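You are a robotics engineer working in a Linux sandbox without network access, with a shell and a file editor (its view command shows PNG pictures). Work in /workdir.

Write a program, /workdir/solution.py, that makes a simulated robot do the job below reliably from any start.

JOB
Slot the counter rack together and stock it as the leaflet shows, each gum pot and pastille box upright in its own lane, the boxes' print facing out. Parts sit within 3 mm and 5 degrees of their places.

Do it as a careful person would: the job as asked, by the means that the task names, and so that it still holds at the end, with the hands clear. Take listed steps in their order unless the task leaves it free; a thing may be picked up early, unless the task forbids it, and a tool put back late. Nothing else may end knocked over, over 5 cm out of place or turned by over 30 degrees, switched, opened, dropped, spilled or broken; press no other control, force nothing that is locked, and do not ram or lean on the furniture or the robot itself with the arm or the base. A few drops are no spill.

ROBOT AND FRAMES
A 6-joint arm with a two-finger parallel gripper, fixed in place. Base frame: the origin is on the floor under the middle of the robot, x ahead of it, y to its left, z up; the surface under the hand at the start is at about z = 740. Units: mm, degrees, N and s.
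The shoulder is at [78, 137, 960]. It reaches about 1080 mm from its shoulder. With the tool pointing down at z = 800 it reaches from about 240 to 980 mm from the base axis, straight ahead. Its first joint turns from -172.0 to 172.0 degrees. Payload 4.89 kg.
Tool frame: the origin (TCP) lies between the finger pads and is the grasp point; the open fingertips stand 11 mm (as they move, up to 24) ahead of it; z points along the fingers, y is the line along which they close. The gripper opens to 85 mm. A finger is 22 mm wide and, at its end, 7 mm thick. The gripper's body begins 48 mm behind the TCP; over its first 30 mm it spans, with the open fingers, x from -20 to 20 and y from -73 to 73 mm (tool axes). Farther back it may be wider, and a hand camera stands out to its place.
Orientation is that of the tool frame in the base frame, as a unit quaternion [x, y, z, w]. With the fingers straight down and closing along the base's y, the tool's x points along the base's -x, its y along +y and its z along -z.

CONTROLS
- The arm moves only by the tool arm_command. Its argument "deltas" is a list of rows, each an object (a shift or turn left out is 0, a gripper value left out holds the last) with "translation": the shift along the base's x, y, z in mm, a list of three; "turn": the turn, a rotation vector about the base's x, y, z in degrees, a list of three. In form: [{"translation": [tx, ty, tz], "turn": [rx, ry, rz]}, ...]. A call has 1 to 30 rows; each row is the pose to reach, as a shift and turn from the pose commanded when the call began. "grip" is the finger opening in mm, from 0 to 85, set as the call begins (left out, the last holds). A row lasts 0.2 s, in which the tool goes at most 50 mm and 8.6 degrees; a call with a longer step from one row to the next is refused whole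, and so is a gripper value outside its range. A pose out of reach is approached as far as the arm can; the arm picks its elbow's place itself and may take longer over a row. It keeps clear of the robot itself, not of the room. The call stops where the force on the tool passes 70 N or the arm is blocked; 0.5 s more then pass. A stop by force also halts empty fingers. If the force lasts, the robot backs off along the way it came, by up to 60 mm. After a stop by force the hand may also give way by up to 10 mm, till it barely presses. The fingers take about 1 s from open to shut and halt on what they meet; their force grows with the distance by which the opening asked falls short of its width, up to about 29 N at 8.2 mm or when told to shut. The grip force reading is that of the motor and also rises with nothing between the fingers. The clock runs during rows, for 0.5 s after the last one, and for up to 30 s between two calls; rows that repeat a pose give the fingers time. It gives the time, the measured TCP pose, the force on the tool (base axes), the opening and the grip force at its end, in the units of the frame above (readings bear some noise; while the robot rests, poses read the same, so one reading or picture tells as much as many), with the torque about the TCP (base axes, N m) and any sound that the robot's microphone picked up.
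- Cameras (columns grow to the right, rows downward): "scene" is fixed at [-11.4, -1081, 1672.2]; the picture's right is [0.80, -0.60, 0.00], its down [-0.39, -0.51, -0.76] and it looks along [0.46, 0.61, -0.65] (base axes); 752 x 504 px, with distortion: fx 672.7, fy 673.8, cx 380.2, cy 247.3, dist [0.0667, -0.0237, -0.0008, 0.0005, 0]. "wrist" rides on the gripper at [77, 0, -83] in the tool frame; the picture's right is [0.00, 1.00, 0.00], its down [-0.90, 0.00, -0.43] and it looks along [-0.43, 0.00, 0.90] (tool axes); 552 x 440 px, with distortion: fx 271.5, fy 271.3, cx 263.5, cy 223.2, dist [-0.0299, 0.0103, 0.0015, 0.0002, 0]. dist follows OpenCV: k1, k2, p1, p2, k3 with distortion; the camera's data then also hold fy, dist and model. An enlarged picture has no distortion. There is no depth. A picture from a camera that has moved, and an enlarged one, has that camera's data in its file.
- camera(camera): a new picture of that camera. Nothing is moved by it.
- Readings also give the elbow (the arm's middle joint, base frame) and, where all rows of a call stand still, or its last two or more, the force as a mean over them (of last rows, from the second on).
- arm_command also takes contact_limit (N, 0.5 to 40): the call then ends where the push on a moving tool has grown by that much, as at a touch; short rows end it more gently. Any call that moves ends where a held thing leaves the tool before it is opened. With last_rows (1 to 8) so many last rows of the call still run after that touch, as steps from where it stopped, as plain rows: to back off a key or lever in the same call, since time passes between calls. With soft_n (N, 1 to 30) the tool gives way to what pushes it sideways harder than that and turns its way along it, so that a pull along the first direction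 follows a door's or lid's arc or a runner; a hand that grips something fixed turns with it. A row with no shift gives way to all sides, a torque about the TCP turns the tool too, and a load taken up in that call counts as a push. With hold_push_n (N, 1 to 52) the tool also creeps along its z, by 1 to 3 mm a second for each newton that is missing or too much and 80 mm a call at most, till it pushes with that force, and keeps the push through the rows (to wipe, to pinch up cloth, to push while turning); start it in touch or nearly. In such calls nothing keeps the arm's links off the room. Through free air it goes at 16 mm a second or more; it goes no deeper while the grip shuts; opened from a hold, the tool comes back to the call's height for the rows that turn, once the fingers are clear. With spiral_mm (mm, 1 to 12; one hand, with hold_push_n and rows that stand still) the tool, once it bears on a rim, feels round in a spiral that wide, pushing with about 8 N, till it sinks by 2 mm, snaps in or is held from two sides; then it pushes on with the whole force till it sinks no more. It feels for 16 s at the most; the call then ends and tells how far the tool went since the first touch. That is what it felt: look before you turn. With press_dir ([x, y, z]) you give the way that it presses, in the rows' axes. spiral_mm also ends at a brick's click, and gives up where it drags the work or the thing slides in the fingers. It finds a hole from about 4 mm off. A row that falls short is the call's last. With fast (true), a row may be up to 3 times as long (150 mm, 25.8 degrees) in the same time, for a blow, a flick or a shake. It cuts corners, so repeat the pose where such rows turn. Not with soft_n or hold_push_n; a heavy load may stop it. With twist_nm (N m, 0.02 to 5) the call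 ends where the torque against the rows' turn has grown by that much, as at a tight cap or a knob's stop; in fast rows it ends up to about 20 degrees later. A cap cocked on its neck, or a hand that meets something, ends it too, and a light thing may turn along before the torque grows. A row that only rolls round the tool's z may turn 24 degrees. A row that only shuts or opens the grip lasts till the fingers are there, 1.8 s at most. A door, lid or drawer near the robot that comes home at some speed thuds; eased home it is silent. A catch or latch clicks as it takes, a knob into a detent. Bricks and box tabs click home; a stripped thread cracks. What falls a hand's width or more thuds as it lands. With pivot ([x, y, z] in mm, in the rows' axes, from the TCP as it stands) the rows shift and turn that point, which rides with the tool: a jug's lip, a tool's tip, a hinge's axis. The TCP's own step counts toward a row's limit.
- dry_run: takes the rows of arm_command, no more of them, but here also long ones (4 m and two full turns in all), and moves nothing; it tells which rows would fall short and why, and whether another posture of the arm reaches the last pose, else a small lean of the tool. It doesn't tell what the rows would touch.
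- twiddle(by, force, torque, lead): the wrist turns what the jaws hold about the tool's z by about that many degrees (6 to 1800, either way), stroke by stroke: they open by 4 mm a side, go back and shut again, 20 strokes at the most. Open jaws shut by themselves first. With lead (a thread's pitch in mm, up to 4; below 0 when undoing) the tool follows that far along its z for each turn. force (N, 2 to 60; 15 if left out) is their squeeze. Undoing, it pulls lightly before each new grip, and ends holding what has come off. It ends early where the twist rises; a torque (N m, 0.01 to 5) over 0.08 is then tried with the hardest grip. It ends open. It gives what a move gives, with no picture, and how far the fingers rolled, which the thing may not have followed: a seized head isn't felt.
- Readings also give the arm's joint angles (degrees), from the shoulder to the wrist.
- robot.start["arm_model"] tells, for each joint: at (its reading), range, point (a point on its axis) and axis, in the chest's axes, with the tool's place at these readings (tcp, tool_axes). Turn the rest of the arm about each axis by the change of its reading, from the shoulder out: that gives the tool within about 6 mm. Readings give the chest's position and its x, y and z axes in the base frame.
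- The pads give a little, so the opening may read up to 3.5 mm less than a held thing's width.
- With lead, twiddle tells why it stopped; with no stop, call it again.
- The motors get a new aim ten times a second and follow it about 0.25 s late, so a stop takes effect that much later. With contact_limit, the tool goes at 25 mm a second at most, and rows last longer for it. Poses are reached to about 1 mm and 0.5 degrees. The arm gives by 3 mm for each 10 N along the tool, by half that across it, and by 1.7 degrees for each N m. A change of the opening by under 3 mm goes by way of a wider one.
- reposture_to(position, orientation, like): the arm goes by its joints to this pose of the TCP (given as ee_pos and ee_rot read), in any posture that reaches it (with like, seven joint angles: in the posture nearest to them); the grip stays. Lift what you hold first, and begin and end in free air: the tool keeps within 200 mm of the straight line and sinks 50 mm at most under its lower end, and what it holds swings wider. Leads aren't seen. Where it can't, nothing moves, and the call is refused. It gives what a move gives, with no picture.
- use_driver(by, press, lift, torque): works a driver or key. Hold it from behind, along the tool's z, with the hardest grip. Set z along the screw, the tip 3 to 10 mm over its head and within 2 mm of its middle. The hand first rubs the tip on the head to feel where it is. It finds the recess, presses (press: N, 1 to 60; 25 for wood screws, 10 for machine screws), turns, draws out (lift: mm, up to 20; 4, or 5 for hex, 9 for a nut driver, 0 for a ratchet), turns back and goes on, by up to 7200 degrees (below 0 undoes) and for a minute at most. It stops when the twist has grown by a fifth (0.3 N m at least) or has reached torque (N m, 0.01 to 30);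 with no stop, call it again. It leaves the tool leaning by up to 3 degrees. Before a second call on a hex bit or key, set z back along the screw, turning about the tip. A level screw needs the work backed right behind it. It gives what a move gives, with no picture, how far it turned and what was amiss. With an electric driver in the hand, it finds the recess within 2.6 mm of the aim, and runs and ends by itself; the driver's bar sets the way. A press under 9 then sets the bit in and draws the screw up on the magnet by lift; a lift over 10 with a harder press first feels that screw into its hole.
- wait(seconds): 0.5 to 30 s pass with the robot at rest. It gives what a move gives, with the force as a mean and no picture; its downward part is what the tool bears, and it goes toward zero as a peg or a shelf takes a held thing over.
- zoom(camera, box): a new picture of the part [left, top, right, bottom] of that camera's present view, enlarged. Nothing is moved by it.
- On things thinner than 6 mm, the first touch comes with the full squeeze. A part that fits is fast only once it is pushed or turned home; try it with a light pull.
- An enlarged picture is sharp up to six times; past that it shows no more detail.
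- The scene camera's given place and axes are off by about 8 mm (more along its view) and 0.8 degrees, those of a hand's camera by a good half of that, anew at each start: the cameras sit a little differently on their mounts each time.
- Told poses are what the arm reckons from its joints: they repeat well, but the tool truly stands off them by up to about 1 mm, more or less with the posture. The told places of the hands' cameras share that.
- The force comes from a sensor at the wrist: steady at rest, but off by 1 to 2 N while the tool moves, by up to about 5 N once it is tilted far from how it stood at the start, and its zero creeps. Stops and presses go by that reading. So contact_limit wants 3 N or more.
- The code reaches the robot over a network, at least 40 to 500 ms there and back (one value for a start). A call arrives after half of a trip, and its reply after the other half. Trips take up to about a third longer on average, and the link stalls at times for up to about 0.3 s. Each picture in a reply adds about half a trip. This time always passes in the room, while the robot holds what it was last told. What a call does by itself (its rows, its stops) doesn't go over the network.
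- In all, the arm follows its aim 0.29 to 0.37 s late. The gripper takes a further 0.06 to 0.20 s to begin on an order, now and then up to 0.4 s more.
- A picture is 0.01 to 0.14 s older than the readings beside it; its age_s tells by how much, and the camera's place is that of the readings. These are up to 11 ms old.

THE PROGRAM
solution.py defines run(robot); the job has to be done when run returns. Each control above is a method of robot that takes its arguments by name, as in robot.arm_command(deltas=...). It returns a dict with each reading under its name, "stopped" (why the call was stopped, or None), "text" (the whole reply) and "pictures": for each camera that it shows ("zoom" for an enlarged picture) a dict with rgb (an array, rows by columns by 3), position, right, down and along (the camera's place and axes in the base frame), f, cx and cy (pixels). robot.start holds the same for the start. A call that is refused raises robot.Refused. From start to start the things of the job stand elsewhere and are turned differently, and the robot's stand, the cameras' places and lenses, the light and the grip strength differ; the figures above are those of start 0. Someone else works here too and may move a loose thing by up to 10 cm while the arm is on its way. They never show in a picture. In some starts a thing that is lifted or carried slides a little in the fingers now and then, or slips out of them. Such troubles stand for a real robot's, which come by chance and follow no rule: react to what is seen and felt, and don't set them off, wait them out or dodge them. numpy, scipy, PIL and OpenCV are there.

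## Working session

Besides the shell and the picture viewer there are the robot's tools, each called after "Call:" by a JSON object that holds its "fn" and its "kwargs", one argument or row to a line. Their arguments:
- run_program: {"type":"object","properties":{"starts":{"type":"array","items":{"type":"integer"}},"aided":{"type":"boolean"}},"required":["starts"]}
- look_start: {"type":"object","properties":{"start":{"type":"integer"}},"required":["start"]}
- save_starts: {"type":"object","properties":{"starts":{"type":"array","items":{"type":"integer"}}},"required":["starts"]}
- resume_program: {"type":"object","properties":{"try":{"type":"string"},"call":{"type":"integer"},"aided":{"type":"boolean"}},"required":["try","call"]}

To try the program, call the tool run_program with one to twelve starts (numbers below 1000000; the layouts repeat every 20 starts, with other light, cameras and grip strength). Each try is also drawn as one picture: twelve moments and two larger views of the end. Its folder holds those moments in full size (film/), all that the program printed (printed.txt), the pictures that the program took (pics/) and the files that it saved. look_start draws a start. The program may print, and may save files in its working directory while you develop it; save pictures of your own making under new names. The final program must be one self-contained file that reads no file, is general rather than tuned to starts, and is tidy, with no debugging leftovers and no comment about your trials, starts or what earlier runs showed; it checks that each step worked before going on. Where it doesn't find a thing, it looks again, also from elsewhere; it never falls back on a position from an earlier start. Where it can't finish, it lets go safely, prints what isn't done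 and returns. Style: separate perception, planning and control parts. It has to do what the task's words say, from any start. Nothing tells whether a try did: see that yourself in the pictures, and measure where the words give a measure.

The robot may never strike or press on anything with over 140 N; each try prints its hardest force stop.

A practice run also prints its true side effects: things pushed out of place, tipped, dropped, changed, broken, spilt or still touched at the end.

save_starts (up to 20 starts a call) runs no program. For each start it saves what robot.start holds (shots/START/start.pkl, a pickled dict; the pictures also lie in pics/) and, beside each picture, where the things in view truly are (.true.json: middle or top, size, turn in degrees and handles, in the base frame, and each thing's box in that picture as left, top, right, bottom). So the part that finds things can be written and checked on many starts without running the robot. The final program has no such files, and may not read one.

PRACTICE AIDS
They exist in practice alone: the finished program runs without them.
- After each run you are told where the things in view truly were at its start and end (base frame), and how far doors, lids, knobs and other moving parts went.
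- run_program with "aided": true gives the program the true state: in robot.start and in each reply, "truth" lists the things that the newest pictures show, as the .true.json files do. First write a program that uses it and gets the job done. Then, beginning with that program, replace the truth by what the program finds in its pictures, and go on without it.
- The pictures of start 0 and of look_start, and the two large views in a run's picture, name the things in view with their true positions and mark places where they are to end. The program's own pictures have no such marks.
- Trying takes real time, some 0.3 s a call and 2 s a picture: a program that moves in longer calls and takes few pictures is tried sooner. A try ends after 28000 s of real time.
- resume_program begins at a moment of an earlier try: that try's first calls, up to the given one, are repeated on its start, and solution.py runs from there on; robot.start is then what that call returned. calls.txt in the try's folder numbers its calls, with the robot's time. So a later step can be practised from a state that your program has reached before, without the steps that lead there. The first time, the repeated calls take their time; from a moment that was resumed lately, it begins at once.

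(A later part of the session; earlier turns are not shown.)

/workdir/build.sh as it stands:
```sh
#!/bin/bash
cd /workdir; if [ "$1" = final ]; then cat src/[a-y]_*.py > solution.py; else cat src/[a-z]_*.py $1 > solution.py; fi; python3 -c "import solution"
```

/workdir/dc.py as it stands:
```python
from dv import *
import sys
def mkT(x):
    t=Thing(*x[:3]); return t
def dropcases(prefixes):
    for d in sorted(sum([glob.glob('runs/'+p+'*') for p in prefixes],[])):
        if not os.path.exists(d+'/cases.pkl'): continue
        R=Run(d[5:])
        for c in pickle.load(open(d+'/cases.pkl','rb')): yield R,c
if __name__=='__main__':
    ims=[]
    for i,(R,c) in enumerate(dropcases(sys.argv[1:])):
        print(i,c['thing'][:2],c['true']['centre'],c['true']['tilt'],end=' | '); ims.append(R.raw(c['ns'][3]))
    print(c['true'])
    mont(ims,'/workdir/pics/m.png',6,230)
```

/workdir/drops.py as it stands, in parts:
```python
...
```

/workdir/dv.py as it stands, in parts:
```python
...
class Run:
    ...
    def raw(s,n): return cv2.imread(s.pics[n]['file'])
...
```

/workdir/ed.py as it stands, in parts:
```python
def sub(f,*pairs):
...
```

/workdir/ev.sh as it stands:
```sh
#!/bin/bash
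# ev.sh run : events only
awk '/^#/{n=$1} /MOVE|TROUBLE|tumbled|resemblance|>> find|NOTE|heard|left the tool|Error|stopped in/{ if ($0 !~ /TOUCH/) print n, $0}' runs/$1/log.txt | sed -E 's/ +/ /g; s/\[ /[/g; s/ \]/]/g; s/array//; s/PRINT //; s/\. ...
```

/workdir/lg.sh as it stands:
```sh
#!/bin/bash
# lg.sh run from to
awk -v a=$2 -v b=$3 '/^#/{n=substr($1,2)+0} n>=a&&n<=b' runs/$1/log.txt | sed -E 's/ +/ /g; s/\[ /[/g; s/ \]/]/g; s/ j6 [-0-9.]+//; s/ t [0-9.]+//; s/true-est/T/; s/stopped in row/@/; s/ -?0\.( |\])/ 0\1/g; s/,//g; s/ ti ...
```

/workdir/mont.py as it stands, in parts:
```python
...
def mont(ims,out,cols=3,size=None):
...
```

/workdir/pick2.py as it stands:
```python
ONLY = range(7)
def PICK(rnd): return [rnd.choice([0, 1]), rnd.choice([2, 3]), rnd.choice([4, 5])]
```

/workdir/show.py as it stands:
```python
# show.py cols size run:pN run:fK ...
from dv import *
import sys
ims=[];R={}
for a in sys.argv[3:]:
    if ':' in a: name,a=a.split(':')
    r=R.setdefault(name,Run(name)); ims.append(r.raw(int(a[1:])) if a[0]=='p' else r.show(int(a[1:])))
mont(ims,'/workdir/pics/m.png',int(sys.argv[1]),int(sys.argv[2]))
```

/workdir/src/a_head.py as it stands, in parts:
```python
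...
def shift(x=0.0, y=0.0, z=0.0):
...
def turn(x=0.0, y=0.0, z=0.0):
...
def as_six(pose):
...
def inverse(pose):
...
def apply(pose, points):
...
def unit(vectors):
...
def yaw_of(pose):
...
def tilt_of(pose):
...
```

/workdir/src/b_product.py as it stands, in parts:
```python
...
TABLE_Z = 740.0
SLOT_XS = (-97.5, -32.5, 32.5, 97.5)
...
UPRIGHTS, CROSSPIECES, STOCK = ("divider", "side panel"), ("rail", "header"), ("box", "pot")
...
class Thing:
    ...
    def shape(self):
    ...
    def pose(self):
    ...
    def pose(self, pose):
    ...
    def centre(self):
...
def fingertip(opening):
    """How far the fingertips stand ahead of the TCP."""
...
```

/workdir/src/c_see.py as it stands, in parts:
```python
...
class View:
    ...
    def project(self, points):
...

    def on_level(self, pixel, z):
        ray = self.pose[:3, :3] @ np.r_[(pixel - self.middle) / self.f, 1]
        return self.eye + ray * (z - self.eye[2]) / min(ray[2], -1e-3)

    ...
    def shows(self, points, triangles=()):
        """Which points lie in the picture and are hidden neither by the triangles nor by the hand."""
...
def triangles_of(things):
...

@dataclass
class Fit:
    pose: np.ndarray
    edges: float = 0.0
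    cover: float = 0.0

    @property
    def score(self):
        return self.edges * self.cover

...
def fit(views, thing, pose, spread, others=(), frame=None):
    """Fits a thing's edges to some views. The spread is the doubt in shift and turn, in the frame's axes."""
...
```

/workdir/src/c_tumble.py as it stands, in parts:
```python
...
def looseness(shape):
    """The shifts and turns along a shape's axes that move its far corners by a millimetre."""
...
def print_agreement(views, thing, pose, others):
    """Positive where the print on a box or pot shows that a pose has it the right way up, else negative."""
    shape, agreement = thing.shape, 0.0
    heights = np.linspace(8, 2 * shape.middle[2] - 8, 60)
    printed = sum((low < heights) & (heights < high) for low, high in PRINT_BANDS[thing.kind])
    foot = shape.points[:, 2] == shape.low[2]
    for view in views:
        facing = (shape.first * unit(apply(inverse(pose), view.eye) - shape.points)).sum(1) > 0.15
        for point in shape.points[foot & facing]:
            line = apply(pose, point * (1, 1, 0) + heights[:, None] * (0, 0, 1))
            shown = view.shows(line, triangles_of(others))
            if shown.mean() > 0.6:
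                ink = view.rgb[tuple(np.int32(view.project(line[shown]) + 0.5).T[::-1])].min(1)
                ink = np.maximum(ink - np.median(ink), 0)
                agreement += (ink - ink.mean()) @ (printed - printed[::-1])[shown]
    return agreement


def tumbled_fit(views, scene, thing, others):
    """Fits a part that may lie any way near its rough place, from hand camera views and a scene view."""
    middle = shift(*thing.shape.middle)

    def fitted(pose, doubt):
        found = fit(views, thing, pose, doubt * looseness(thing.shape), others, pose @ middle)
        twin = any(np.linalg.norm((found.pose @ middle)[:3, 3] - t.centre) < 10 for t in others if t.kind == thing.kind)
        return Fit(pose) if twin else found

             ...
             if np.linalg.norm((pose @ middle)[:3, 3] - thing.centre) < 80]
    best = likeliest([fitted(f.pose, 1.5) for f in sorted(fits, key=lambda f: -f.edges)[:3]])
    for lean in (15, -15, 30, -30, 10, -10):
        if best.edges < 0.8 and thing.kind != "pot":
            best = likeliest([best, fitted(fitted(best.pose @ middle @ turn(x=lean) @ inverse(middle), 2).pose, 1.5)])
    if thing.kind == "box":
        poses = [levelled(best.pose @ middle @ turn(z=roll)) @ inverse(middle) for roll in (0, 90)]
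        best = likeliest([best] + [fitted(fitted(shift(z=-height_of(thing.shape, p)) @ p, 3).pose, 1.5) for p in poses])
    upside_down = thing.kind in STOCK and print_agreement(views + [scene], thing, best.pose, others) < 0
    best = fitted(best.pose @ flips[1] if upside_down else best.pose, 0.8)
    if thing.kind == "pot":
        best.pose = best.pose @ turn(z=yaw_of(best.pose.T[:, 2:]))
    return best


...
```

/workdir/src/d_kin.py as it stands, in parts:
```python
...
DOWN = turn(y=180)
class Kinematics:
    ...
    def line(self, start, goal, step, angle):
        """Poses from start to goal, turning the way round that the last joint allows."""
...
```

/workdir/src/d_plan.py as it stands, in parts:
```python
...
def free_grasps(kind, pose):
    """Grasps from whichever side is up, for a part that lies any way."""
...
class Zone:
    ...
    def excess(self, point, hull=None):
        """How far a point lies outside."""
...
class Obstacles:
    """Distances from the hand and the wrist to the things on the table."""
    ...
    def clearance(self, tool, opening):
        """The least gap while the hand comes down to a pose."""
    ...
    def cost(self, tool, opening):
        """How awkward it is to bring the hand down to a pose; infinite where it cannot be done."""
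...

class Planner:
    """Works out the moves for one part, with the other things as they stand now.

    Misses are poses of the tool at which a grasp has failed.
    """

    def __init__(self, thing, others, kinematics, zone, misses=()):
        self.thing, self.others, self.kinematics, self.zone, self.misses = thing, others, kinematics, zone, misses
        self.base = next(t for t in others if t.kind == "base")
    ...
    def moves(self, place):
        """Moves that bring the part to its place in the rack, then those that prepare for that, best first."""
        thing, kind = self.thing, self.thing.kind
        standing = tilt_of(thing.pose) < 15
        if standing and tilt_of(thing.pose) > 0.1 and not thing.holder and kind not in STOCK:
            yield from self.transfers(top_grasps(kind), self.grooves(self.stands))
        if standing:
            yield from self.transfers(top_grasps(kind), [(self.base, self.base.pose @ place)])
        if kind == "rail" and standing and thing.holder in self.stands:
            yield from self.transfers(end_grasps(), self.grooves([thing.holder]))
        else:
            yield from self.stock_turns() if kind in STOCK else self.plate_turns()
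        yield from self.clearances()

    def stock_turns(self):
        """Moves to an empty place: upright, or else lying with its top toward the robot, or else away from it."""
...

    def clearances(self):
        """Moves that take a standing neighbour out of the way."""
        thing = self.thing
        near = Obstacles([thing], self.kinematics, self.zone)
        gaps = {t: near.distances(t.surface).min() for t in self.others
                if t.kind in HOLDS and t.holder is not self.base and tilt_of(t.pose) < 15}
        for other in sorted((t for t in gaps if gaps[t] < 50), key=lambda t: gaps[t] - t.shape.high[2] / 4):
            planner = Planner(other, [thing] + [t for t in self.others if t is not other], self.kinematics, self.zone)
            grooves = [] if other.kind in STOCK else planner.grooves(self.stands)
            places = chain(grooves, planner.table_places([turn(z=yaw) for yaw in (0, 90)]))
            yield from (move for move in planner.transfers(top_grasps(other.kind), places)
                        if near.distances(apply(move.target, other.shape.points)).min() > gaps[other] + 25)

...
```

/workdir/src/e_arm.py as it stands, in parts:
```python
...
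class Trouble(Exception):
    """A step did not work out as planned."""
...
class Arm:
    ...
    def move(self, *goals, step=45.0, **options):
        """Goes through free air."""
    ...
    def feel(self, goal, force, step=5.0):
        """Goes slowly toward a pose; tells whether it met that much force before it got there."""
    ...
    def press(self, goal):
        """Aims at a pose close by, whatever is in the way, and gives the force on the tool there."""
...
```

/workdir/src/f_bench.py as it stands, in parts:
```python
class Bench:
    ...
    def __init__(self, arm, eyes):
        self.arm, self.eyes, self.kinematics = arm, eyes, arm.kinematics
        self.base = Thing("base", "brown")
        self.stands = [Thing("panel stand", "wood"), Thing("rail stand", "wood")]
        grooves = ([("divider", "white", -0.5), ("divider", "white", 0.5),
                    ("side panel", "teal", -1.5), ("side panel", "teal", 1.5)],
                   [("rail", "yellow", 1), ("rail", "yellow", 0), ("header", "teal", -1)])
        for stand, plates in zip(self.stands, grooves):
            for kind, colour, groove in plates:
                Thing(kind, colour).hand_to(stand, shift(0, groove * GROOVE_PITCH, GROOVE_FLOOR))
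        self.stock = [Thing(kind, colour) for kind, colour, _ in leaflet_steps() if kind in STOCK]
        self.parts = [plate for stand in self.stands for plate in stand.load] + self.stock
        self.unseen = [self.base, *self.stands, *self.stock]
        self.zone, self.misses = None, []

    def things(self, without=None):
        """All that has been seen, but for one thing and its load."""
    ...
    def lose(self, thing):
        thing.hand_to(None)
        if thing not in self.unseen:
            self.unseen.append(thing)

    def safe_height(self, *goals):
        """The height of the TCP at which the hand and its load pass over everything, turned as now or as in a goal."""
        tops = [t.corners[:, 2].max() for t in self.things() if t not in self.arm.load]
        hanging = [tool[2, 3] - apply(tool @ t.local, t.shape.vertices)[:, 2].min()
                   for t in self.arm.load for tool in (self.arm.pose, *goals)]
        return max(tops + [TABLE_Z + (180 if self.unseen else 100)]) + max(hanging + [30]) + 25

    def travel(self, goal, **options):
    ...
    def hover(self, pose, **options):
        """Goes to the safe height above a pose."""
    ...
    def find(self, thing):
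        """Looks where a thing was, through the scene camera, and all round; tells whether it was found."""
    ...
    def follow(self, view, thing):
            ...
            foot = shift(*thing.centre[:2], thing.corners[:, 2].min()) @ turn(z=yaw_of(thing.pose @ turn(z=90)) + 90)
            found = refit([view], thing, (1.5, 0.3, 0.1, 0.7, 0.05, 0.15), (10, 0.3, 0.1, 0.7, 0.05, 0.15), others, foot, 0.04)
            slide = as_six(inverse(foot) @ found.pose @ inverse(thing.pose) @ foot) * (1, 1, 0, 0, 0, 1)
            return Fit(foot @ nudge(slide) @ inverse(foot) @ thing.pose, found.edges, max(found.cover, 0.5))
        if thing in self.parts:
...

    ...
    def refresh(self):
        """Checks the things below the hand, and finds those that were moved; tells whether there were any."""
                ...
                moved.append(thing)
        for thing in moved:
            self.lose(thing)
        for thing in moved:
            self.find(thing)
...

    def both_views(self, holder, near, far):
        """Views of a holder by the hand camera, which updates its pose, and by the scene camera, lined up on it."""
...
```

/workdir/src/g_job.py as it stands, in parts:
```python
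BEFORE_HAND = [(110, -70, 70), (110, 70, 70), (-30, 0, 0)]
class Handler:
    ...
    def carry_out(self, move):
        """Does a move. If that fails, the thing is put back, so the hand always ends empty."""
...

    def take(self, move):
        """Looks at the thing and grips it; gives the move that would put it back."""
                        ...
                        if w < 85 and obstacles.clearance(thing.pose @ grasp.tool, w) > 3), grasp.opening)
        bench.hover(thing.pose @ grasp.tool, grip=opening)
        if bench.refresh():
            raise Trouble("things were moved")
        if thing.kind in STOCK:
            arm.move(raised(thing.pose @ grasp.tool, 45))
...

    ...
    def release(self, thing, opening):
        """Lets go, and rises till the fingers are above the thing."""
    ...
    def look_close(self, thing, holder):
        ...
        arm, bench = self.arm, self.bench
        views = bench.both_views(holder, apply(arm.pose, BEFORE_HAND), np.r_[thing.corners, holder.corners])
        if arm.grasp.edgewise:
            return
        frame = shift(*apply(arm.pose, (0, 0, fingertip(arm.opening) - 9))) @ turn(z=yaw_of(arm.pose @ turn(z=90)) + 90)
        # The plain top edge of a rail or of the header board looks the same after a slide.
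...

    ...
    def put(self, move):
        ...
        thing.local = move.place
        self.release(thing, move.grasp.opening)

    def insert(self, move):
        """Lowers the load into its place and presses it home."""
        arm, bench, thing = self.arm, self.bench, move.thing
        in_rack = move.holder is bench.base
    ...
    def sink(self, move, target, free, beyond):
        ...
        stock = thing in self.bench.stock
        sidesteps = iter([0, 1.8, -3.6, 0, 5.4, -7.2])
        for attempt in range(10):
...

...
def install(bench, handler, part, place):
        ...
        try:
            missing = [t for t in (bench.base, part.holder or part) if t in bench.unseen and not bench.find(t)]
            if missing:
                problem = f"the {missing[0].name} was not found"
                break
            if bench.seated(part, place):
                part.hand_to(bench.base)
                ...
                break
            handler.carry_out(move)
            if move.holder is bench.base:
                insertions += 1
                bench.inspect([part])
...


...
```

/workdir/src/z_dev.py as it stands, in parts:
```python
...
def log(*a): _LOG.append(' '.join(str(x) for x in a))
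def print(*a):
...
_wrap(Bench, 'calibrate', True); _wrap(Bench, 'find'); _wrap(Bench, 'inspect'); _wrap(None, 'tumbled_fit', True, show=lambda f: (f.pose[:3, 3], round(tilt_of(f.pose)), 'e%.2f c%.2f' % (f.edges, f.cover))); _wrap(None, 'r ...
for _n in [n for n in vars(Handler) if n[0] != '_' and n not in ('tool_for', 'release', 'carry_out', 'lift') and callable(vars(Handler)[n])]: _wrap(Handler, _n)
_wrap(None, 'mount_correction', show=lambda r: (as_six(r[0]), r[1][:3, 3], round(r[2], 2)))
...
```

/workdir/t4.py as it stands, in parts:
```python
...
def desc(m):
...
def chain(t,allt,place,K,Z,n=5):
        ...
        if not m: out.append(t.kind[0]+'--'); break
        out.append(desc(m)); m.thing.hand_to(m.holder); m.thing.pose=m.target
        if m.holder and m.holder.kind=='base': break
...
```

```bash
cd /workdir; F='test drop\|resemb\|>> find\|thud'; ./ev.sh 027_start103 110 | grep -v "$F" | head -42; echo; ./ev.sh 027_start105 110 | grep -v "$F" | head -32
```

```text
#16 = MOVE white divider tilt 0>0 base lean 0>0 w5 [586 113 778.] [548 -92 747.]
#36 = tumbled_fit (([542.14, -5.58, 742.97]), 70, 'e0.77 c0.85')
#36 = MOVE teal side panel tilt 0>0 panel stand lean 0>0 w5 [596 76 795.] [586 113 748.]
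#39 TROUBLE take the teal side panel is not where it was
#39 = MOVE white divider tilt 0>0 base lean 0>0 w5 [575 149 779.] [554 -156 747.]
#73 = tumbled_fit (([596.38, 75.8 , 747.79]), 6, 'e0.80 c0.79')
#73 = MOVE teal side panel tilt 6>0 panel stand lean 6>0 w5 [595 80 795.] [586 113 748.]
#91 = MOVE teal side panel tilt 0>0 base lean 0>0 w5 [585 113 795.] [542 -28 747.]
#101 arm 1 {'grip': 24.8} t 222.8 [562.5, 3.6, 966.3] F [-0.2, 0.8, 0.1] w 24.8 0.1 j6 -28.4 mean force: [-0.1
#111 = tumbled_fit (([575.64, -2.19, 747.14]), 69, 'e0.76 c0.98')
#111 = MOVE red box tilt 0>0 None lean 0>0 w46 [703 26 780.] [773 15 740.]
#127 = MOVE teal side panel tilt 0>0 base lean 0>0 w5 [565 186 795.] [564 -222 747.]
#151 = MOVE yellow rail tilt 0>0 base lean 0>0 w5 [489 -335 762.] [556 -125 782.]
#176 = MOVE teal header tilt 0>0 panel stand lean 0>0 w5 [530 -400 813.] [565 186 748.]
#193 = MOVE yellow rail tilt 0>0 base lean 0>0 w5 [510 -368 762.] [500 -131 758.]
#213 = tumbled_fit (([439.33, -252.54, 766.29]), 96, 'e0.86 c0.79')
#213 = MOVE yellow rail tilt 96>90 rail stand lean 45>56 w28 [451 -260 764.] [519 -407 860.]
#268 TROUBLE sink the yellow rail did not go in
#276 = MOVE yellow rail tilt 96>90 rail stand lean 45>56 w28 [451 -260 764.] [519 -406 860.]
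#331 TROUBLE sink the yellow rail did not go in
#339 = MOVE yellow rail tilt 96>90 rail stand lean 45>56 w28 [451 -260 764.] [519 -406 860.]
#394 TROUBLE sink the yellow rail did not go in
#402 = MOVE yellow rail tilt 96>90 rail stand lean 45>56 w28 [451 -260 764.] [519 -405 860.]
#457 TROUBLE sink the yellow rail did not go in
#465 = MOVE yellow rail tilt 96>90 rail stand lean 45>56 w28 [451 -260 764.] [519 -406 860.]
#520 TROUBLE sink the yellow rail did not go in
#528 = MOVE yellow rail tilt 96>90 rail stand lean 45>56 w28 [451 -260 764.] [519 -405 860.]
#552 = MOVE yellow rail tilt 90>0 rail stand lean 45>45 w5 [531 -398 860.] [529 -399 748.]
#555 TROUBLE take the yellow rail is not where it was
#565 = tumbled_fit (([537.36, -383.07, 865.4]), 90, 'e0.82 c0.81')
#565 = MOVE yellow rail tilt 90>90 rail stand lean 38>38 w5 [526 -391 865.] [500 -376 860.]
#583 = MOVE yellow rail tilt 90>0 rail stand lean 45>45 w5 [511 -368 860.] [530 -401 748.]
#602 = MOVE yellow rail tilt 0>0 base lean 0>0 w5 [530 -401 761.] [500 -131 758.]
#651 TROUBLE sink the yellow rail did not go in
#660 = MOVE yellow rail tilt 0>0 base lean 0>0 w5 [532 -401 761.] [497 -132 758.]
#706 TROUBLE sink the yellow rail did not go in
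#715 = MOVE yellow rail tilt 0>0 base lean 0>0 w5 [531 -402 761.] [497 -131 758.]
#763 = MOVE yellow rail tilt 7>0 base lean 7>0 w5 [500 -129 776.] [499 -131 757.]
#788 = MOVE yellow rail tilt 5>0 base lean 5>0 w5 [500 -130 779.] [499 -131 757.]
#797 TROUBLE put the yellow rail slipped out of the fingers
#797 = MOVE teal header tilt 0>0 base lean 0>0 w5 [565 186 813.] [604 -119 783.]

#18 = MOVE white divider tilt 0>0 base lean 0>0 w5 [627 57 778.] [636 -180 748.]
#42 = MOVE white divider tilt 0>0 base lean 0>0 w5 [627 95 779.] [577 -153 748.]
#52 arm 1 {'grip': 24.8} t 116.8 [619.0, -22.3, 968.6] F [0.4, 0.2, 0.1] w 24.8 0.2 j6 -18.0 mean force: [0.37
#62 = tumbled_fit (([614.28, -22.24, 740.12]), 0, 'e0.86 c0.66')
#62 = MOVE white divider tilt 0>0 base lean 0>0 w5 [614 -22 771.] [577 -153 748.]
#85 = MOVE teal side panel tilt 0>0 base lean 0>0 w5 [629 19 795.] [695 -206 748.]
#109 = MOVE teal side panel tilt 0>0 base lean 0>0 w5 [626 133 795.] [518 -126 748.]
#119 arm 1 {'grip': 24.8} t 258.9 [625.5, -1.6, 966.5] F [0.3, 0.8, -0.4] w 24.8 0.0 j6 -15.7 mean force: [0.4
#129 = tumbled_fit (([644.35, -6.03, 742.78]), 90, 'e0.90 c0.98')
#129 = MOVE yellow rail tilt 0>0 base lean 0>0 w5 [756 -335 762.] [605 -169 783.]
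#154 = MOVE yellow rail tilt 0>0 rail stand lean 30>30 w5 [751 -373 762.] [756 -336 748.]
#167 = MOVE yellow rail tilt 0>0 base lean 0>0 w5 [756 -336 762.] [629 -117 757.]
#177 arm 1 {'grip': 24.8} t 368.6 [748.6, -327.8, 939.9] F [0.6, 0.5, -0.2] w 24.8 0.1 j6 -30.4 mean force: [0
#187 = tumbled_fit (([750.48, -334.14, 760.52]), 89, 'e0.82 c0.82')
#187 = MOVE yellow rail tilt 90>90 panel stand lean 52>38 w28 [748 -348 761.] [635 57 860.]
#204 = MOVE yellow rail tilt 90>0 panel stand lean 45>45 w5 [649 58 860.] [628 57 748.]
#207 TROUBLE take the yellow rail is not where it was
#217 = tumbled_fit (([663.9 , 69.04, 864.91]), 90, 'e0.83 c0.81')
#217 = MOVE yellow rail tilt 90>0 panel stand lean 45>45 w5 [650 69 865.] [628 57 748.]
#234 = MOVE yellow rail tilt 0>0 base lean 0>0 w5 [628 57 762.] [629 -117 758.]
#280 TROUBLE sink the yellow rail did not go in
#289 = MOVE yellow rail tilt 0>0 base lean 0>0 w5 [625 58 761.] [629 -117 758.]
#339 TROUBLE sink the yellow rail did not go in
#348 = MOVE yellow rail tilt 0>0 base lean 0>0 w5 [626 58 761.] [629 -117 758.]
#396 TROUBLE sink the yellow rail did not go in
#405 = MOVE yellow rail tilt 0>0 base lean 0>0 w5 [627 58 761.] [629 -116 758.]
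#449 TROUBLE sink the yellow rail did not go in
#458 = MOVE yellow rail tilt 0>0 base lean 0>0 w5 [627 58 761.] [629 -116 758.]
#506 TROUBLE sink the yellow rail did not go in
#515 = MOVE yellow rail tilt 0>0 base lean 0>0 w5 [628 59 761.] [630 -116 758.]
#559 TROUBLE sink the yellow rail did not go in
#568 = MOVE yellow rail tilt 0>0 base lean 0>0 w5 [628 60 761.] [629 -116 758.]
```

```bash
cd /workdir && ./lg.sh 027_start105 236 262 | cut -c1-140; python3 - <<'E'
import pickle
L=pickle.load(open('/workdir/runs/027_start105/log.pkl','rb'))
for p in L['pics']:
    if p['n'] in (238,246,247): print(p['n'],[(t['name'][:6],t['centre'],t['yaw'],t['tilt']) for t in p['truth'] if t['name'] in('price rail','rack base')])
E
```

```text
#236 zoom wrist [0 0 552 440]
 fit138 refit wood panel stand [-0.29 -0.03 -0.12 -0.02 0 -0.16] e0.91 c0.98 T [0. -0.3 0.2] yaw 0.2
 fit139 follow teal side panel [-0.72 -0.13 0 -0. 0 -0.09] e0.85 c0.98 T [0.6 -0.5 0.8] yaw 0.6 tilt 90/90.0
 = refresh False
#237 zoom wrist [186 25 391 295]
 fit140 refit wood panel stand [-0.02 0.11 -0.16 -0.04 -0.01 -0.17] e0.95 c0.99 T [-0.3 -0.4 0.3] yaw 0.2
 fit141 refit yellow rail [2.75 -0.02 0.01 -0.03 0 -0.05] e0.99 c1.00 T [-2.8 -0.3 0.3] yaw 0.3 tilt 180/0.0
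#238 arm 5 [624.9 57.4 819.5] F [-0.3 0.0 0.0] w 10.0 0.0 
#239 arm 9 {'cont': 5} [625.2 57.4 784.4] F [0.4 0.0 0.9] w 10.0 0.3 
#240 arm 1 {'grip': 0.0} [625.2 57.4 784.4] F [0.3 -0.1 0.3] w 4.8 38.4 mean force: [0.27 -0.44 0.35]
#241 zoom wrist [105 0 441 371]
#242 arm 5 {'cont': 12} [625.0 57.3 798.8] F [0.5 -0.6 -0.7] w 4.8 37.9 
>> put yellow rail
#243 arm 12 [629.3 -117.9 939.2] F [0.4 -0.3 -0.7] w 4.8 37.6 
#244 zoom wrist [0 0 552 440]
 fit142 refit brown base [-0.33 -0.67 0 -0.21 0.16 -0.14] e0.79 c0.93 T [0.4 1. -0.1] yaw 0.5
 fit143 refit brown base [-0.33 -0.68 0 -0.21 0.16 -0.15] e0.80 c0.93 T [0.4 0.9 -0.1] yaw 0.5
 fit144 refit wood panel stand [-0.13 -0.08 0.06 0.01 -0.02 0.25] e0.84 c0.99 T [-0.1 -0.3 0.2] yaw -0.0
 fit145 follow teal side panel [-0.21 -0.14 0 0. 0 0.12] e0.88 c0.99 T [0.1 -0.5 0.8] yaw 0.3 tilt 90/90.0
 fit146 follow purple box [0.69 -0.36 0 0. 0 -0.32] e0.98 c0.86 T [-0.7 0.6 0] yaw -0.1
 = refresh False
>> insert yellow rail
#245 arm 18 {'cont': 6} [629.5 -117.2 860.0] F [0.0 -0.2 -0.4] w 4.8 38.2 
>> look_close yellow rail
#246 zoom wrist [105 0 441 371]
#247 zoom scene [247 213 417 351]
 fit147 refit brown base [0.01 -0.64 0.15 -0.23 0.15 0.03] e0.76 c0.95 T [0.7 1.1 -0.3] yaw 0.3
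 fit148 refit brown base [0. -0.66 0.15 -0.25 0.15 0.02] e0.76 c0.95 T [0.7 1.1 -0.3] yaw 0.3
 fit149 both_views brown base [-0.16 0.07 0.03 0.01 -0.05 0.06] e0.74 c0.85 T [0.9 1. -0.3] yaw 0.3
 fit150 look_close yellow rail [0. 0.07 -0.39 0.01 -0.04 0.03] e0.60 c0.81 T [-2. -0.6 0.8] yaw 0.1 tilt 180/0.3
 fit151 look_close yellow rail [0.02 0.13 0 -0. 0 0.01] e0.73 c0.93 T [-2. -0.5 0.4] yaw 0.1 tilt 180/0.3
#248 arm 12 [629.2 -117.9 838.3] F [0.7 -0.3 -0.2] w 4.8 37.8 mean force: [0.7 -0.3 -0.21]
>> sink yellow rail
#249 arm 30 {'cont': 4} [629.3 -118.1 807.7] F [0.5 -0.1 0.4] w 4.8 37.6 @ 21: TOUCH
#250 arm 5 [629.5 -118.2 807.6] F [-0.2 -0.1 7.3] w 4.8 37.6 mean force: [-0.11 -0.15 7.07]
#251 arm 8 [629.4 -118.3 810.4] F [0.4 -0.3 -0.2] w 4.8 38.6 mean force: [0.36 -0.43 -0.23]
>> look_close yellow rail
#252 zoom wrist [105 0 441 371]
#253 zoom scene [247 230 418 360]
 fit152 refit brown base [0.3 1.28 0 0.02 0 0.22] e0.69 c0.90 T [0.4 2.3 -0.3] yaw 0.1
 fit153 refit brown base [0.31 1.29 0 0.03 0 0.23] e0.68 c0.90 T [0.4 2.3 -0.3] yaw 0.1
 fit154 both_views brown base [-0.38 0.42 0.05 0 -0.01 0.04] e0.71 c0.86 T [0.8 1.9 -0.3] yaw 0.1
 fit155 look_close yellow rail [0. -0.03 0.09 0 -0.04 -0.01] e0.69 c0.80 T [-2.9 -0.2 0.2] yaw 0.1 tilt 180/0.4
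 fit156 look_close yellow rail [0.01 -0.03 0 -0. 0 -0.02] e0.75 c0.96 T [-2.9 -0.2 0.3] yaw 0.1 tilt 180/0.5
#254 arm 17 {'cont': 4} [629.5 -118.1 807.8] F [0.5 -0.6 0.7] w 4.8 38.1 @ 6: TOUCH
#255 arm 8 [629.6 -118.1 807.7] F [-0.1 -0.5 11.9] w 4.8 38.3 mean force: [0.06 -0.87 11.68]
#256 arm 9 [630.5 -118.4 810.0] F [0.6 -0.8 -0.4] w 4.8 38.1 mean force: [0.24 -0.95 -0.67]
#257 arm 17 {'cont': 4} [630.6 -118.7 807.6] F [0.8 -0.3 0.4] w 4.8 38.4 @ 5: TOUCH
#258 arm 8 [631.0 -118.9 807.5] F [-3.0 0.8 16.4] w 4.8 38.2 mean force: [-2.93 0.94 16.48]
#259 arm 8 [629.3 -118.0 807.7] F [-0.2 -2.0 0.1] w 4.8 38.3 mean force: [-0.08 -2.18 0.42]
#260 arm 15 {'cont': 4} [629.7 -118.2 807.6] F [0.8 -1.2 0.5] w 4.8 38.3 @ 4: TOUCH
#261 arm 8 [630.0 -118.4 807.4] F [-0.6 -0.8 16.2] w 4.8 38.0 mean force: [-1.04 -0.98 16.07]
#262 arm 8 [629.0 -118.1 807.7] F [0.5 -0.2 0.5] w 4.8 37.9 mean force: [0.52 -0.37 0.39]
246 [('rack b', [606.0, -167.0, 761.0], 156.0, 0), ('price ', [606.0, -169.0, 797.0], -24.0, 0), ('price ', [627.0, -117.0, 838.0], 156.0, 180)]
247 [('rack b', [606.0, -167.0, 761.0], 156.0, 0), ('price ', [606.0, -169.0, 797.0], -24.0, 0), ('price ', [627.0, -117.0, 838.0], 156.0, 180)]
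```

```bash
cd /workdir
./lg.sh 027_start103 217 240 | grep -v "refit\|both_v" | cut -c1-120;  ./lg.sh 027_start103 39 39; python3 show.py 4 320 027_start103:p219 p226 p227 p39 2>&1 | tail -1
```

```text
#217 arm 9 {'cont': 5} [446.6 -267.6 780.9] F [1.6 -4.1 -1.5] w 40.8 0.1 
#218 arm 1 {'grip': 20.4} [446.6 -267.6 781.0] F [1.9 -4.1 -1.5] w 28.4 21.7 mean force: [1.88 -4.08 -1.57]
#219 zoom wrist [84 0 435 384]
#220 arm 5 {'cont': 12} [446.5 -267.2 794.5] F [2.1 -3.8 -2.2] w 28.4 21.4 
>> put yellow rail
#221 arm 30 [519.1 -385.5 1020.7] F [0.3 -1.0 -0.2] w 28.4 20.9 
#222 zoom wrist [0 0 552 440]
 fit146 follow blue pot [0.61 0.51 0 0. 0 -0.03] e0.78 c0.94 T [0.2 0.3 -0.2] yaw -39.9
 fit147 follow pink pot [0.89 1.01 0 -0. 0 -0.27] e0.81 c0.95 T [0.4 0.4 -0.3] yaw -32.2
 = refresh False
>> insert yellow rail
#223 arm 26 {'cont': 6} [519.4 -385.2 905.6] F [0.3 -1.2 0.2] w 28.4 21.3 
>> look_close yellow rail
#224 zoom wrist [84 0 435 384]
#225 zoom scene [306 292 436 422]
#226 arm 12 [519.7 -384.1 884.0] F [0.2 -1.1 -0.3] w 28.4 20.9 mean force: [0.13 -1.0 -0.22]
>> sink yellow rail
#227 arm 18 {'cont': 4} [519.4 -384.3 876.3] F [0.5 -1.3 1.0] w 28.4 21.4 @ 8: TOUCH
#228 arm 5 [519.1 -384.0 876.1] F [-0.2 -0.9 7.7] w 28.4 21.0 mean force: [-0.05 -0.76 7.72]
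#229 arm 8 [519.6 -383.9 879.1] F [0.4 -1.0 -0.3] w 28.4 20.6 mean force: [0.2 -1.11 -0.17]
>> look_close yellow rail
#230 zoom wrist [84 0 435 384]
#231 zoom scene [306 293 436 423]
#232 arm 15 {'cont': 4} [519.6 -383.7 876.3] F [0.6 -1.4 0.6] w 28.4 20.8 @ 6: TOUCH
#233 arm 8 [519.6 -383.5 876.0] F [0.3 -0.8 11.5] w 28.4 21.1 mean force: [0.16 -0.61 11.61]
#234 arm 9 [520.5 -385.2 879.1] F [0.2 -1.2 -0.4] w 28.4 21.3 mean force: [0.17 -1.19 -0.47]
#235 arm 15 {'cont': 4} [520.6 -385.2 876.2] F [0.3 -0.9 0.8] w 28.4 21.2 @ 5: TOUCH
#236 arm 8 [520.7 -385.2 875.7] F [-0.9 -1.6 14.9] w 28.4 20.9 mean force: [-0.91 -1.69 15.25]
#237 arm 9 [518.9 -382.2 879.2] F [0.5 -1.3 -0.4] w 28.4 21.3 mean force: [0.29 -1.14 -0.36]
#238 arm 15 {'cont': 4} [518.7 -382.3 876.2] F [0.7 -1.3 0.9] w 28.4 21.1 @ 5: TOUCH
#239 arm 8 [518.9 -382.0 875.7] F [-0.3 -0.9 15.3] w 28.1 20.6 mean force: [-0.5 -0.85 15.16]
#240 arm 9 [519.2 -382.2 879.1] F [0.6 -1.3 -0.4] w 28.1 20.8 mean force: [0.46 -1.29 -0.22]
>> look_close yellow rail
#39 zoom wrist [220 83 438 301]
 fit39 refit wood panel stand [0.16 -0.04 0.05 -0.07 -0.08 -0.11] e0.59 c0.79 T [0.6 0.6 0] yaw 0.1
 fit40 refit wood panel stand [0.16 -0.04 0.05 -0.07 -0.08 -0.11] e0.59 c0.79 T [0.6 0.6 0] yaw 0.1
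 fit41 refit teal side panel [-0.06 -0.79 0.01 1.56 0 -0.11] e0.30 c0.56 T [0.1 2.7 0.1] yaw 0.2 tilt 5/1.6
 fit42 refit teal side panel [-0.07 -0.74 0.01 1.71 0 -0.1] e0.32 c0.63 T [0.1 2.6 0.1] yaw 0.2 tilt 5/1.7
PRINT TROUBLE take the teal side panel is not where it was
PRINT GAVE UP there is no way to bring the white divider to its place
 = MOVE white divider tilt 0>0 base lean 0>0 w5 [575. 149. 779.] [554. -156. 747.]
>> take white divider
KeyError: 226
```

```bash
cd /workdir && python3 - <<'E'
from ed import sub
sub('src/c_tumble.py','''def tumbled_fit(''','''def notch_agreement(views, thing, pose, others):
    """Positive where the notches of a rail or header board show that a pose has it the right way up, else negative."""
    agreement = 0.0
    for view, x, (sign, z) in product(views, SLOT_XS, ((1, 4), (-1, thing.shape.high[2] - 4))):
        face = 2.5 * np.sign(apply(inverse(pose), view.eye)[1])
        points = apply(pose, [(x + step, face, z) for step in (-9, 0, 9)])
        if view.shows(points, triangles_of(others)).all():
            left, middle, right = np.log(view.colours(points) + 0.1)
            contrast = min(np.linalg.norm(middle - left), np.linalg.norm(middle - right))
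            agreement += sign * (min(contrast, 0.4) - 0.15)
    return agreement


def tumbled_fit(''','ink = view.rgb[tuple(np.int32(view.project(line[shown]) + 0.5).T[::-1])].min(1)','ink = view.colours(line[shown]).min(1)',
'''    upside_down = thing.kind in STOCK and print_agreement(views + [scene], thing, best.pose, others) < 0
''','''    agreement = print_agreement if thing.kind in STOCK else notch_agreement
    upside_down = thing.kind not in UPRIGHTS and agreement(views + [scene], thing, best.pose, others) < 0
''','''        best.pose = best.pose @ turn(z=yaw_of(best.pose.T[:, 2:]))
''','''        best.pose = best.pose @ turn(z=np.degrees(np.arctan2(best.pose[2, 1], best.pose[2, 0])))
''')
sub('src/c_see.py','''    def on_level(self''','''    def colours(self, points):
        columns, rows = np.int32(self.project(points) + 0.5).T
        return self.rgb[rows, columns]

    def on_level(self''')
sub('src/d_plan.py','''class Planner:''','''@dataclass
class Push:
    """A level stroke of the shut fingers that slides a fallen thing along the table."""
    thing: Thing
    tool: np.ndarray
    way: np.ndarray


class Planner:''','''        yield from self.clearances()

''','''        if standing or free_grasps(kind, thing.pose):
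            yield from () if standing else self.pushes()
            yield from self.clearances()

''','''    def clearances(self):''','''    def pushes(self):
        """Strokes that slide a hemmed-in part toward the open, those that gain the most room first."""
        thing, obstacles, options = self.thing, self.obstacles, []
        points = apply(thing.pose, thing.shape.skin)
        footprint, around = cKDTree(points[:, :2]), cKDTree(obstacles.points[:, :2])

        def clashes(way):
            gaps, nearest = footprint.query((obstacles.points - way)[:, :2], distance_upper_bound=1.5)
            return np.sum(obstacles.points[gaps < np.inf, 2] > points[nearest[gaps < np.inf], 2] + 6)

        def room(way):
            return np.minimum(around.query((points[::8] + way)[:, :2])[0], 50).mean()

        alleys = [yaw_of(t.pose) + angle for t in (self.base, *self.stands) for angle in range(0, 360, 90)]
        for heading in [*alleys, *range(0, 360, 15)]:
            frame = shift(*thing.centre[:2]) @ turn(z=heading)
            for length in range(20, 261, 20):
                way = length * frame[:3, 0]
                if clashes(way) > clashes(0) + 8 or self.zone.excess(thing.centre + way, self.zone.table) > 50:
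                    break
                options.append((room(way) - room(0) - length / 25, frame, length))
        itself = Obstacles([thing], self.kinematics, self.zone)
        for (gain, frame, length), yaw in product(sorted(options, key=lambda option: -option[0]), (90, -90, 0, 180)):
            ahead = apply(inverse(frame), points)
            ahead = ahead[np.abs(ahead[:, 1]) < 11]
            rear = ahead[ahead[:, 0] < ahead[:, 0].min() + 8].min(0)
            tool = frame @ shift(rear[0] - 20, 0, max(rear[2] - 4, TABLE_Z + 1.5) + fingertip(0)) @ turn(z=yaw) @ DOWN
            if gain > 2 and itself.clearance(tool, 0) > 1 and all(
                    obstacles.cost(shift(*step * frame[:3, 0]) @ tool, 0) < np.inf for step in range(0, length + 21, 20)):
                yield Push(thing, tool, (length + 12) * frame[:3, 0])

    def clearances(self):''')
sub('src/g_job.py','''    def take(self, move):''','''    def push(self, push):
        """Slides a fallen thing along the table; it has to be found again afterward."""
        arm, bench, thing = self.arm, self.bench, push.thing
        self.approach(push.tool, 1.0)
        if arm.feel(push.tool, 4):
            arm.press(shift(z=1.5) @ arm.aim)
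        arm.feel(shift(*push.way) @ arm.aim, 4)
        thing.pose = shift(*(arm.pose - push.tool)[:2, 3]) @ thing.pose
        thing.likely = [thing.pose]
        bench.lose(thing)
        arm.move(shift(*-3 * unit(push.way)[:2], 60) @ arm.aim, step=20)

    def approach(self, tool, opening):
        self.bench.hover(tool, grip=opening)
        if self.bench.refresh():
            raise Trouble("things were moved")

    def take(self, move):''','''        bench.hover(thing.pose @ grasp.tool, grip=opening)
        if bench.refresh():
            raise Trouble("things were moved")
''','''        self.approach(thing.pose @ grasp.tool, opening)
''','''        views = bench.both_views(holder, apply(arm.pose, BEFORE_HAND), np.r_[thing.corners, holder.corners])
        if arm.grasp.edgewise:
            return
''','''        both = np.r_[thing.corners, holder.corners]
        views = bench.both_views(holder, both if arm.grasp.edgewise else apply(arm.pose, BEFORE_HAND), both)
        if arm.grasp.edgewise:
            spread = looseness(thing.shape) * (1.5, 1.5, 1.5, 1, 4, 4)
            found = fit(views, thing, thing.pose, spread, bench.things(thing), thing.pose @ shift(*thing.shape.middle))
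            thing.pose = found.pose if found.good else thing.pose
            return
''','iter([0, 1.8, -3.6, 0, 5.4, -7.2])','iter([0, 1.8, -3.6, 0, 5.4, -7.2, 9, -10.8])',
'''            missing = [t for t in (bench.base, part.holder or part) if t in bench.unseen and not bench.find(t)]
            if missing:
                problem = f"the {missing[0].name} was not found"
                break
''','''            bench.find_lost()
            missing = [t for t in (bench.base, part.holder or part) if t in bench.unseen and not bench.find(t)]
            if missing:
                problem = f"the {missing[0].name} was not found"
                break
''','''            handler.carry_out(move)
            if move.holder is bench.base:
''','''            if isinstance(move, Push):
                handler.push(move)
                continue
            handler.carry_out(move)
            if move.holder is bench.base:
''','''        self.release(thing, move.grasp.opening)

    def insert''','''        self.release(thing, move.grasp.opening)
        if thing.kind not in STOCK and tilt_of(thing.pose) > 15:
            bench.lose(thing)

    def insert''')
sub('src/f_bench.py','''        self.zone, self.misses = None, []''','''        self.zone, self.misses, self.lost = None, [], []''','''        if thing not in self.unseen:
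            self.unseen.append(thing)
''','''        if thing not in self.unseen:
            self.unseen.append(thing)
            self.lost.append(thing)

    def find_lost(self):
        """Looks once for each thing that has been lost since the last time."""
        for thing in [t for t in self.lost if t in self.unseen]:
            self.find(thing)
        self.lost = []
''','''        for thing in moved:
            self.find(thing)
''','''        self.find_lost()
''','''(10, 0.3, 0.1, 0.7, 0.05, 0.15), others, foot, 0.04)
            slide = as_six(inverse(foot) @ found.pose @ inverse(thing.pose) @ foot) * (1, 1, 0, 0, 0, 1)
''','''(10, 0.3, 0.1, 3.5, 0.05, 0.15), others, foot, 0.04)
            slide = as_six(inverse(foot) @ found.pose @ inverse(thing.pose) @ foot)
            slide *= 1, 1, 0, abs(slide[3]) > 2.5, 0, 1
''')
sub('t4.py','''        out.append(desc(m))''','''        if isinstance(m,Push): out.append('PUSH%s'%m.way[:2].round()); t.pose=shift(*m.way)@t.pose; continue
        out.append(desc(m))''')
sub('src/z_dev.py',"'carry_out', 'lift')","'carry_out', 'lift', 'approach')")
E
sed -i 's/>> find|/>> find|>> push|/' ev.sh
cat > t21.py <<'E'
from dc import *
C=list(dropcases(['020','021'])); P=pickle.load(open('t11.pkl','rb'))
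for i,p in P.items():
    R,c=C[i]; t=mkT(c['thing'])
    if t.kind in CROSSPIECES: print(i,t.kind,[round(float(notch_agreement([R.view(n)],t,p,[mkT(x) for x in c['others']])),2) for n in c['ns'][2:]],end='; ')
E
python3 t21.py; echo; python3 t15.py 13 17 23 31 18
```

```text
7 rail [1.15, 1.38, 0.08, 0.49]; 14 rail [1.44, 0.91, 0.95, 1.49]; 16 rail [1.38, 1.44, 1.25, 1.42]; 18 header [1.27, 1.4, 1.39, 1.49]; 20 rail [1.19, 1.19, 0.51, 1.02]; 22 header [1.25, 1.32, 0.27, 0.77]; 24 rail [1.17, 0.55, 0.43, 0.98]; 26 header [1.38, 0.91, 1.22, 1.44]; 28 rail [1.19, 1.37, 1.32, 1.37]; 30 header [0.66, 0.76, -0.27, 0.2]; 32 rail [1.17, 1.09, 1.32, 1.27]; 33 header [1.34, 1.03, 1.51, 1.27]; 
13 t68 PUSH[191.  19.] d38/52>T90w58 d45/45>P0w5 d0/0 5s
17 t64 b0/0>T0w46 b0/0>T0w46 PUSH[-128.  -34.] s-- 9s
23 t41 PUSH[132.   0.] d38/52>T90w43 d45/45>P0w5 d0/0 5s
31 t61 PUSH[52.  0.] PUSH[166.  45.] d-- 12s
18 t77 h-- 0s
```

```bash
cd /workdir; cat > t22.py <<'E'
from dc import *
C=list(dropcases(['020','021']))
mont([C[i][0].raw(C[i][1]['ns'][0]) for i in (17,31)],'pics/m.png',2,500)
E
python3 t22.py && ./build.sh "pick2.py drops.py" && echo ok
```

```text
ok
```

View /workdir/pics/m.png

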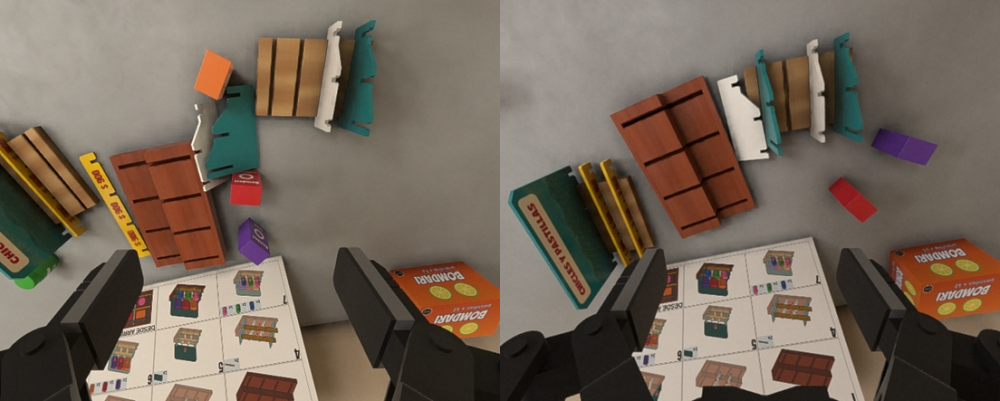

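```bash
cd /workdir && cat > pick2.py <<'E'
ONLY = (0, 3, 4)
def PICK(rnd): return [0, 3, 4]
E
./build.sh "pick2.py drops.py"
```

```text
(no output)
```

Call:
{"fn": "run_program", "kwargs": {
  "starts": [103,105],
  "aided": true
}}

```text
start 103: the program ran to its end; ended at 297 s after 139 calls; force stops 0; side effects: none; picture: runs/028_start103/film.png
truly, at the start (base frame, mm): rack base middle [551.0, -124.0, 761.0], turned -84.0 degrees; side panel middle [565.0, 186.0, 795.0], turned 16.0 degrees; lane divider middle [586.0, 113.0, 778.0], turned 16.0 degrees; lane divider middle [575.0, 150.0, 778.0], turned 16.0 degrees; side panel middle [596.0, 77.0, 795.0], turned 16.0 degrees; price rail middle [490.0, -335.0, 762.0], turned 32.0 degrees; price rail middle [510.0, -367.0, 762.0], turned 32.0 degrees; header board middle [530.0, -400.0, 813.0], turned 32.0 degrees; gum pot middle [579.0, -567.0, 775.0], turned 59.0 degrees; gum pot middle [804.0, -174.0, 775.0], turned -48.0 degrees; gum pot middle [728.0, -501.0, 775.0], turned -130.0 degrees; pastille box middle [389.0, 191.0, 780.0], turned 82.0 degrees; pastille box middle [704.0, 26.0, 780.0], turned 49.0 degrees; pastille box middle [724.0, 307.0, 780.0], turned 155.0 degrees; grooved stand middle [581.0, 132.0, 749.0], turned -74.0 degrees
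truly, at the end (base frame, mm): rack base middle [551.0, -124.0, 761.0], turned -84.0 degrees; side panel middle [562.0, -221.0, 795.0], turned 6.0 degrees; lane divider middle [569.0, 77.0, 788.0], turned 18.0 degrees; side panel middle [597.0, 77.0, 795.0], turned 16.0 degrees; price rail middle [494.0, -347.0, 760.0], turned 32.0 degrees; price rail middle [510.0, -367.0, 762.0], turned 32.0 degrees; header board middle [565.0, 187.0, 813.0], turned 16.0 degrees; gum pot middle [579.0, -567.0, 775.0], turned 59.0 degrees; gum pot middle [804.0, -174.0, 775.0], turned -48.0 degrees; gum pot middle [728.0, -501.0, 775.0], turned -130.0 degrees; pastille box middle [389.0, 191.0, 780.0], turned 82.0 degrees; pastille box middle [704.0, 26.0, 780.0], turned 49.0 degrees; pastille box middle [724.0, 307.0, 780.0], turned 155.0 degrees; grooved stand middle [510.0, -367.0, 749.0], turned -58.0 degrees; grooved stand middle [581.0, 131.0, 749.0], turned -74.0 degrees
#36 GAVE UP there is no way to bring the white divider to its place
#133 GAVE UP there is no way to bring the yellow rail to its place
#139 Not done: white divider, white divider, teal side panel, yellow rail, yellow rail, teal header, purple box, red box, orange box, blue pot, green pot, pink pot

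start 105: the program ran to its end; ended at 551 s after 248 calls; force stops 0; side effects: none; picture: runs/028_start105/film.png
truly, at the start (base frame, mm): rack base middle [606.0, -167.0, 761.0], turned 156.0 degrees; side panel middle [626.0, 132.0, 795.0], turned 1.0 degrees; lane divider middle [628.0, 56.0, 778.0], turned 1.0 degrees; lane divider middle [627.0, 94.0, 778.0], turned 1.0 degrees; side panel middle [628.0, 18.0, 795.0], turned 1.0 degrees; price rail middle [756.0, -336.0, 762.0], turned -7.0 degrees; price rail middle [751.0, -374.0, 762.0], turned -7.0 degrees; header board middle [746.0, -412.0, 813.0], turned -7.0 degrees; gum pot middle [870.0, -592.0, 775.0], turned 175.0 degrees; gum pot middle [478.0, -449.0, 775.0], turned -61.0 degrees; gum pot middle [849.0, -516.0, 775.0], turned 31.0 degrees; pastille box middle [840.0, -92.0, 780.0], turned 3.0 degrees; pastille box middle [773.0, 198.0, 780.0], turned -17.0 degrees; pastille box middle [861.0, 47.0, 780.0], turned 97.0 degrees; grooved stand middle [627.0, 75.0, 749.0], turned -89.0 degrees
truly, at the end (base frame, mm): rack base middle [606.0, -157.0, 761.0], turned 161.0 degrees; side panel middle [625.0, 213.0, 760.0], turned 3.0 degrees; lane divider middle [637.0, -168.0, 778.0], turned -110.0 degrees; lane divider middle [625.0, 164.0, 783.0], turned 4.0 degrees; side panel middle [648.0, -2.0, 742.0], turned 4.0 degrees; price rail middle [606.0, -158.0, 797.0], turned -19.0 degrees; price rail middle [751.0, -374.0, 762.0], turned -7.0 degrees; header board middle [746.0, -411.0, 813.0], turned -7.0 degrees; gum pot middle [870.0, -592.0, 775.0], turned 175.0 degrees; gum pot middle [478.0, -449.0, 775.0], turned -61.0 degrees; gum pot middle [849.0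, -516.0, 775.0], turned 31.0 degrees; pastille box middle [840.0, -92.0, 780.0], turned 3.0 degrees; pastille box middle [773.0, 198.0, 780.0], turned -17.0 degrees; pastille box middle [861.0, 47.0, 780.0], turned 97.0 degrees; grooved stand middle [626.0, 134.0, 749.0], turned -86.0 degrees; grooved stand middle [751.0, -374.0, 749.0], turned -97.0 degrees
#176 GAVE UP the wood panel stand was not found
#248 Not done: white divider, teal side panel, teal side panel, yellow rail, teal header, purple box, red box, orange box, blue pot, green pot, pink pot
```

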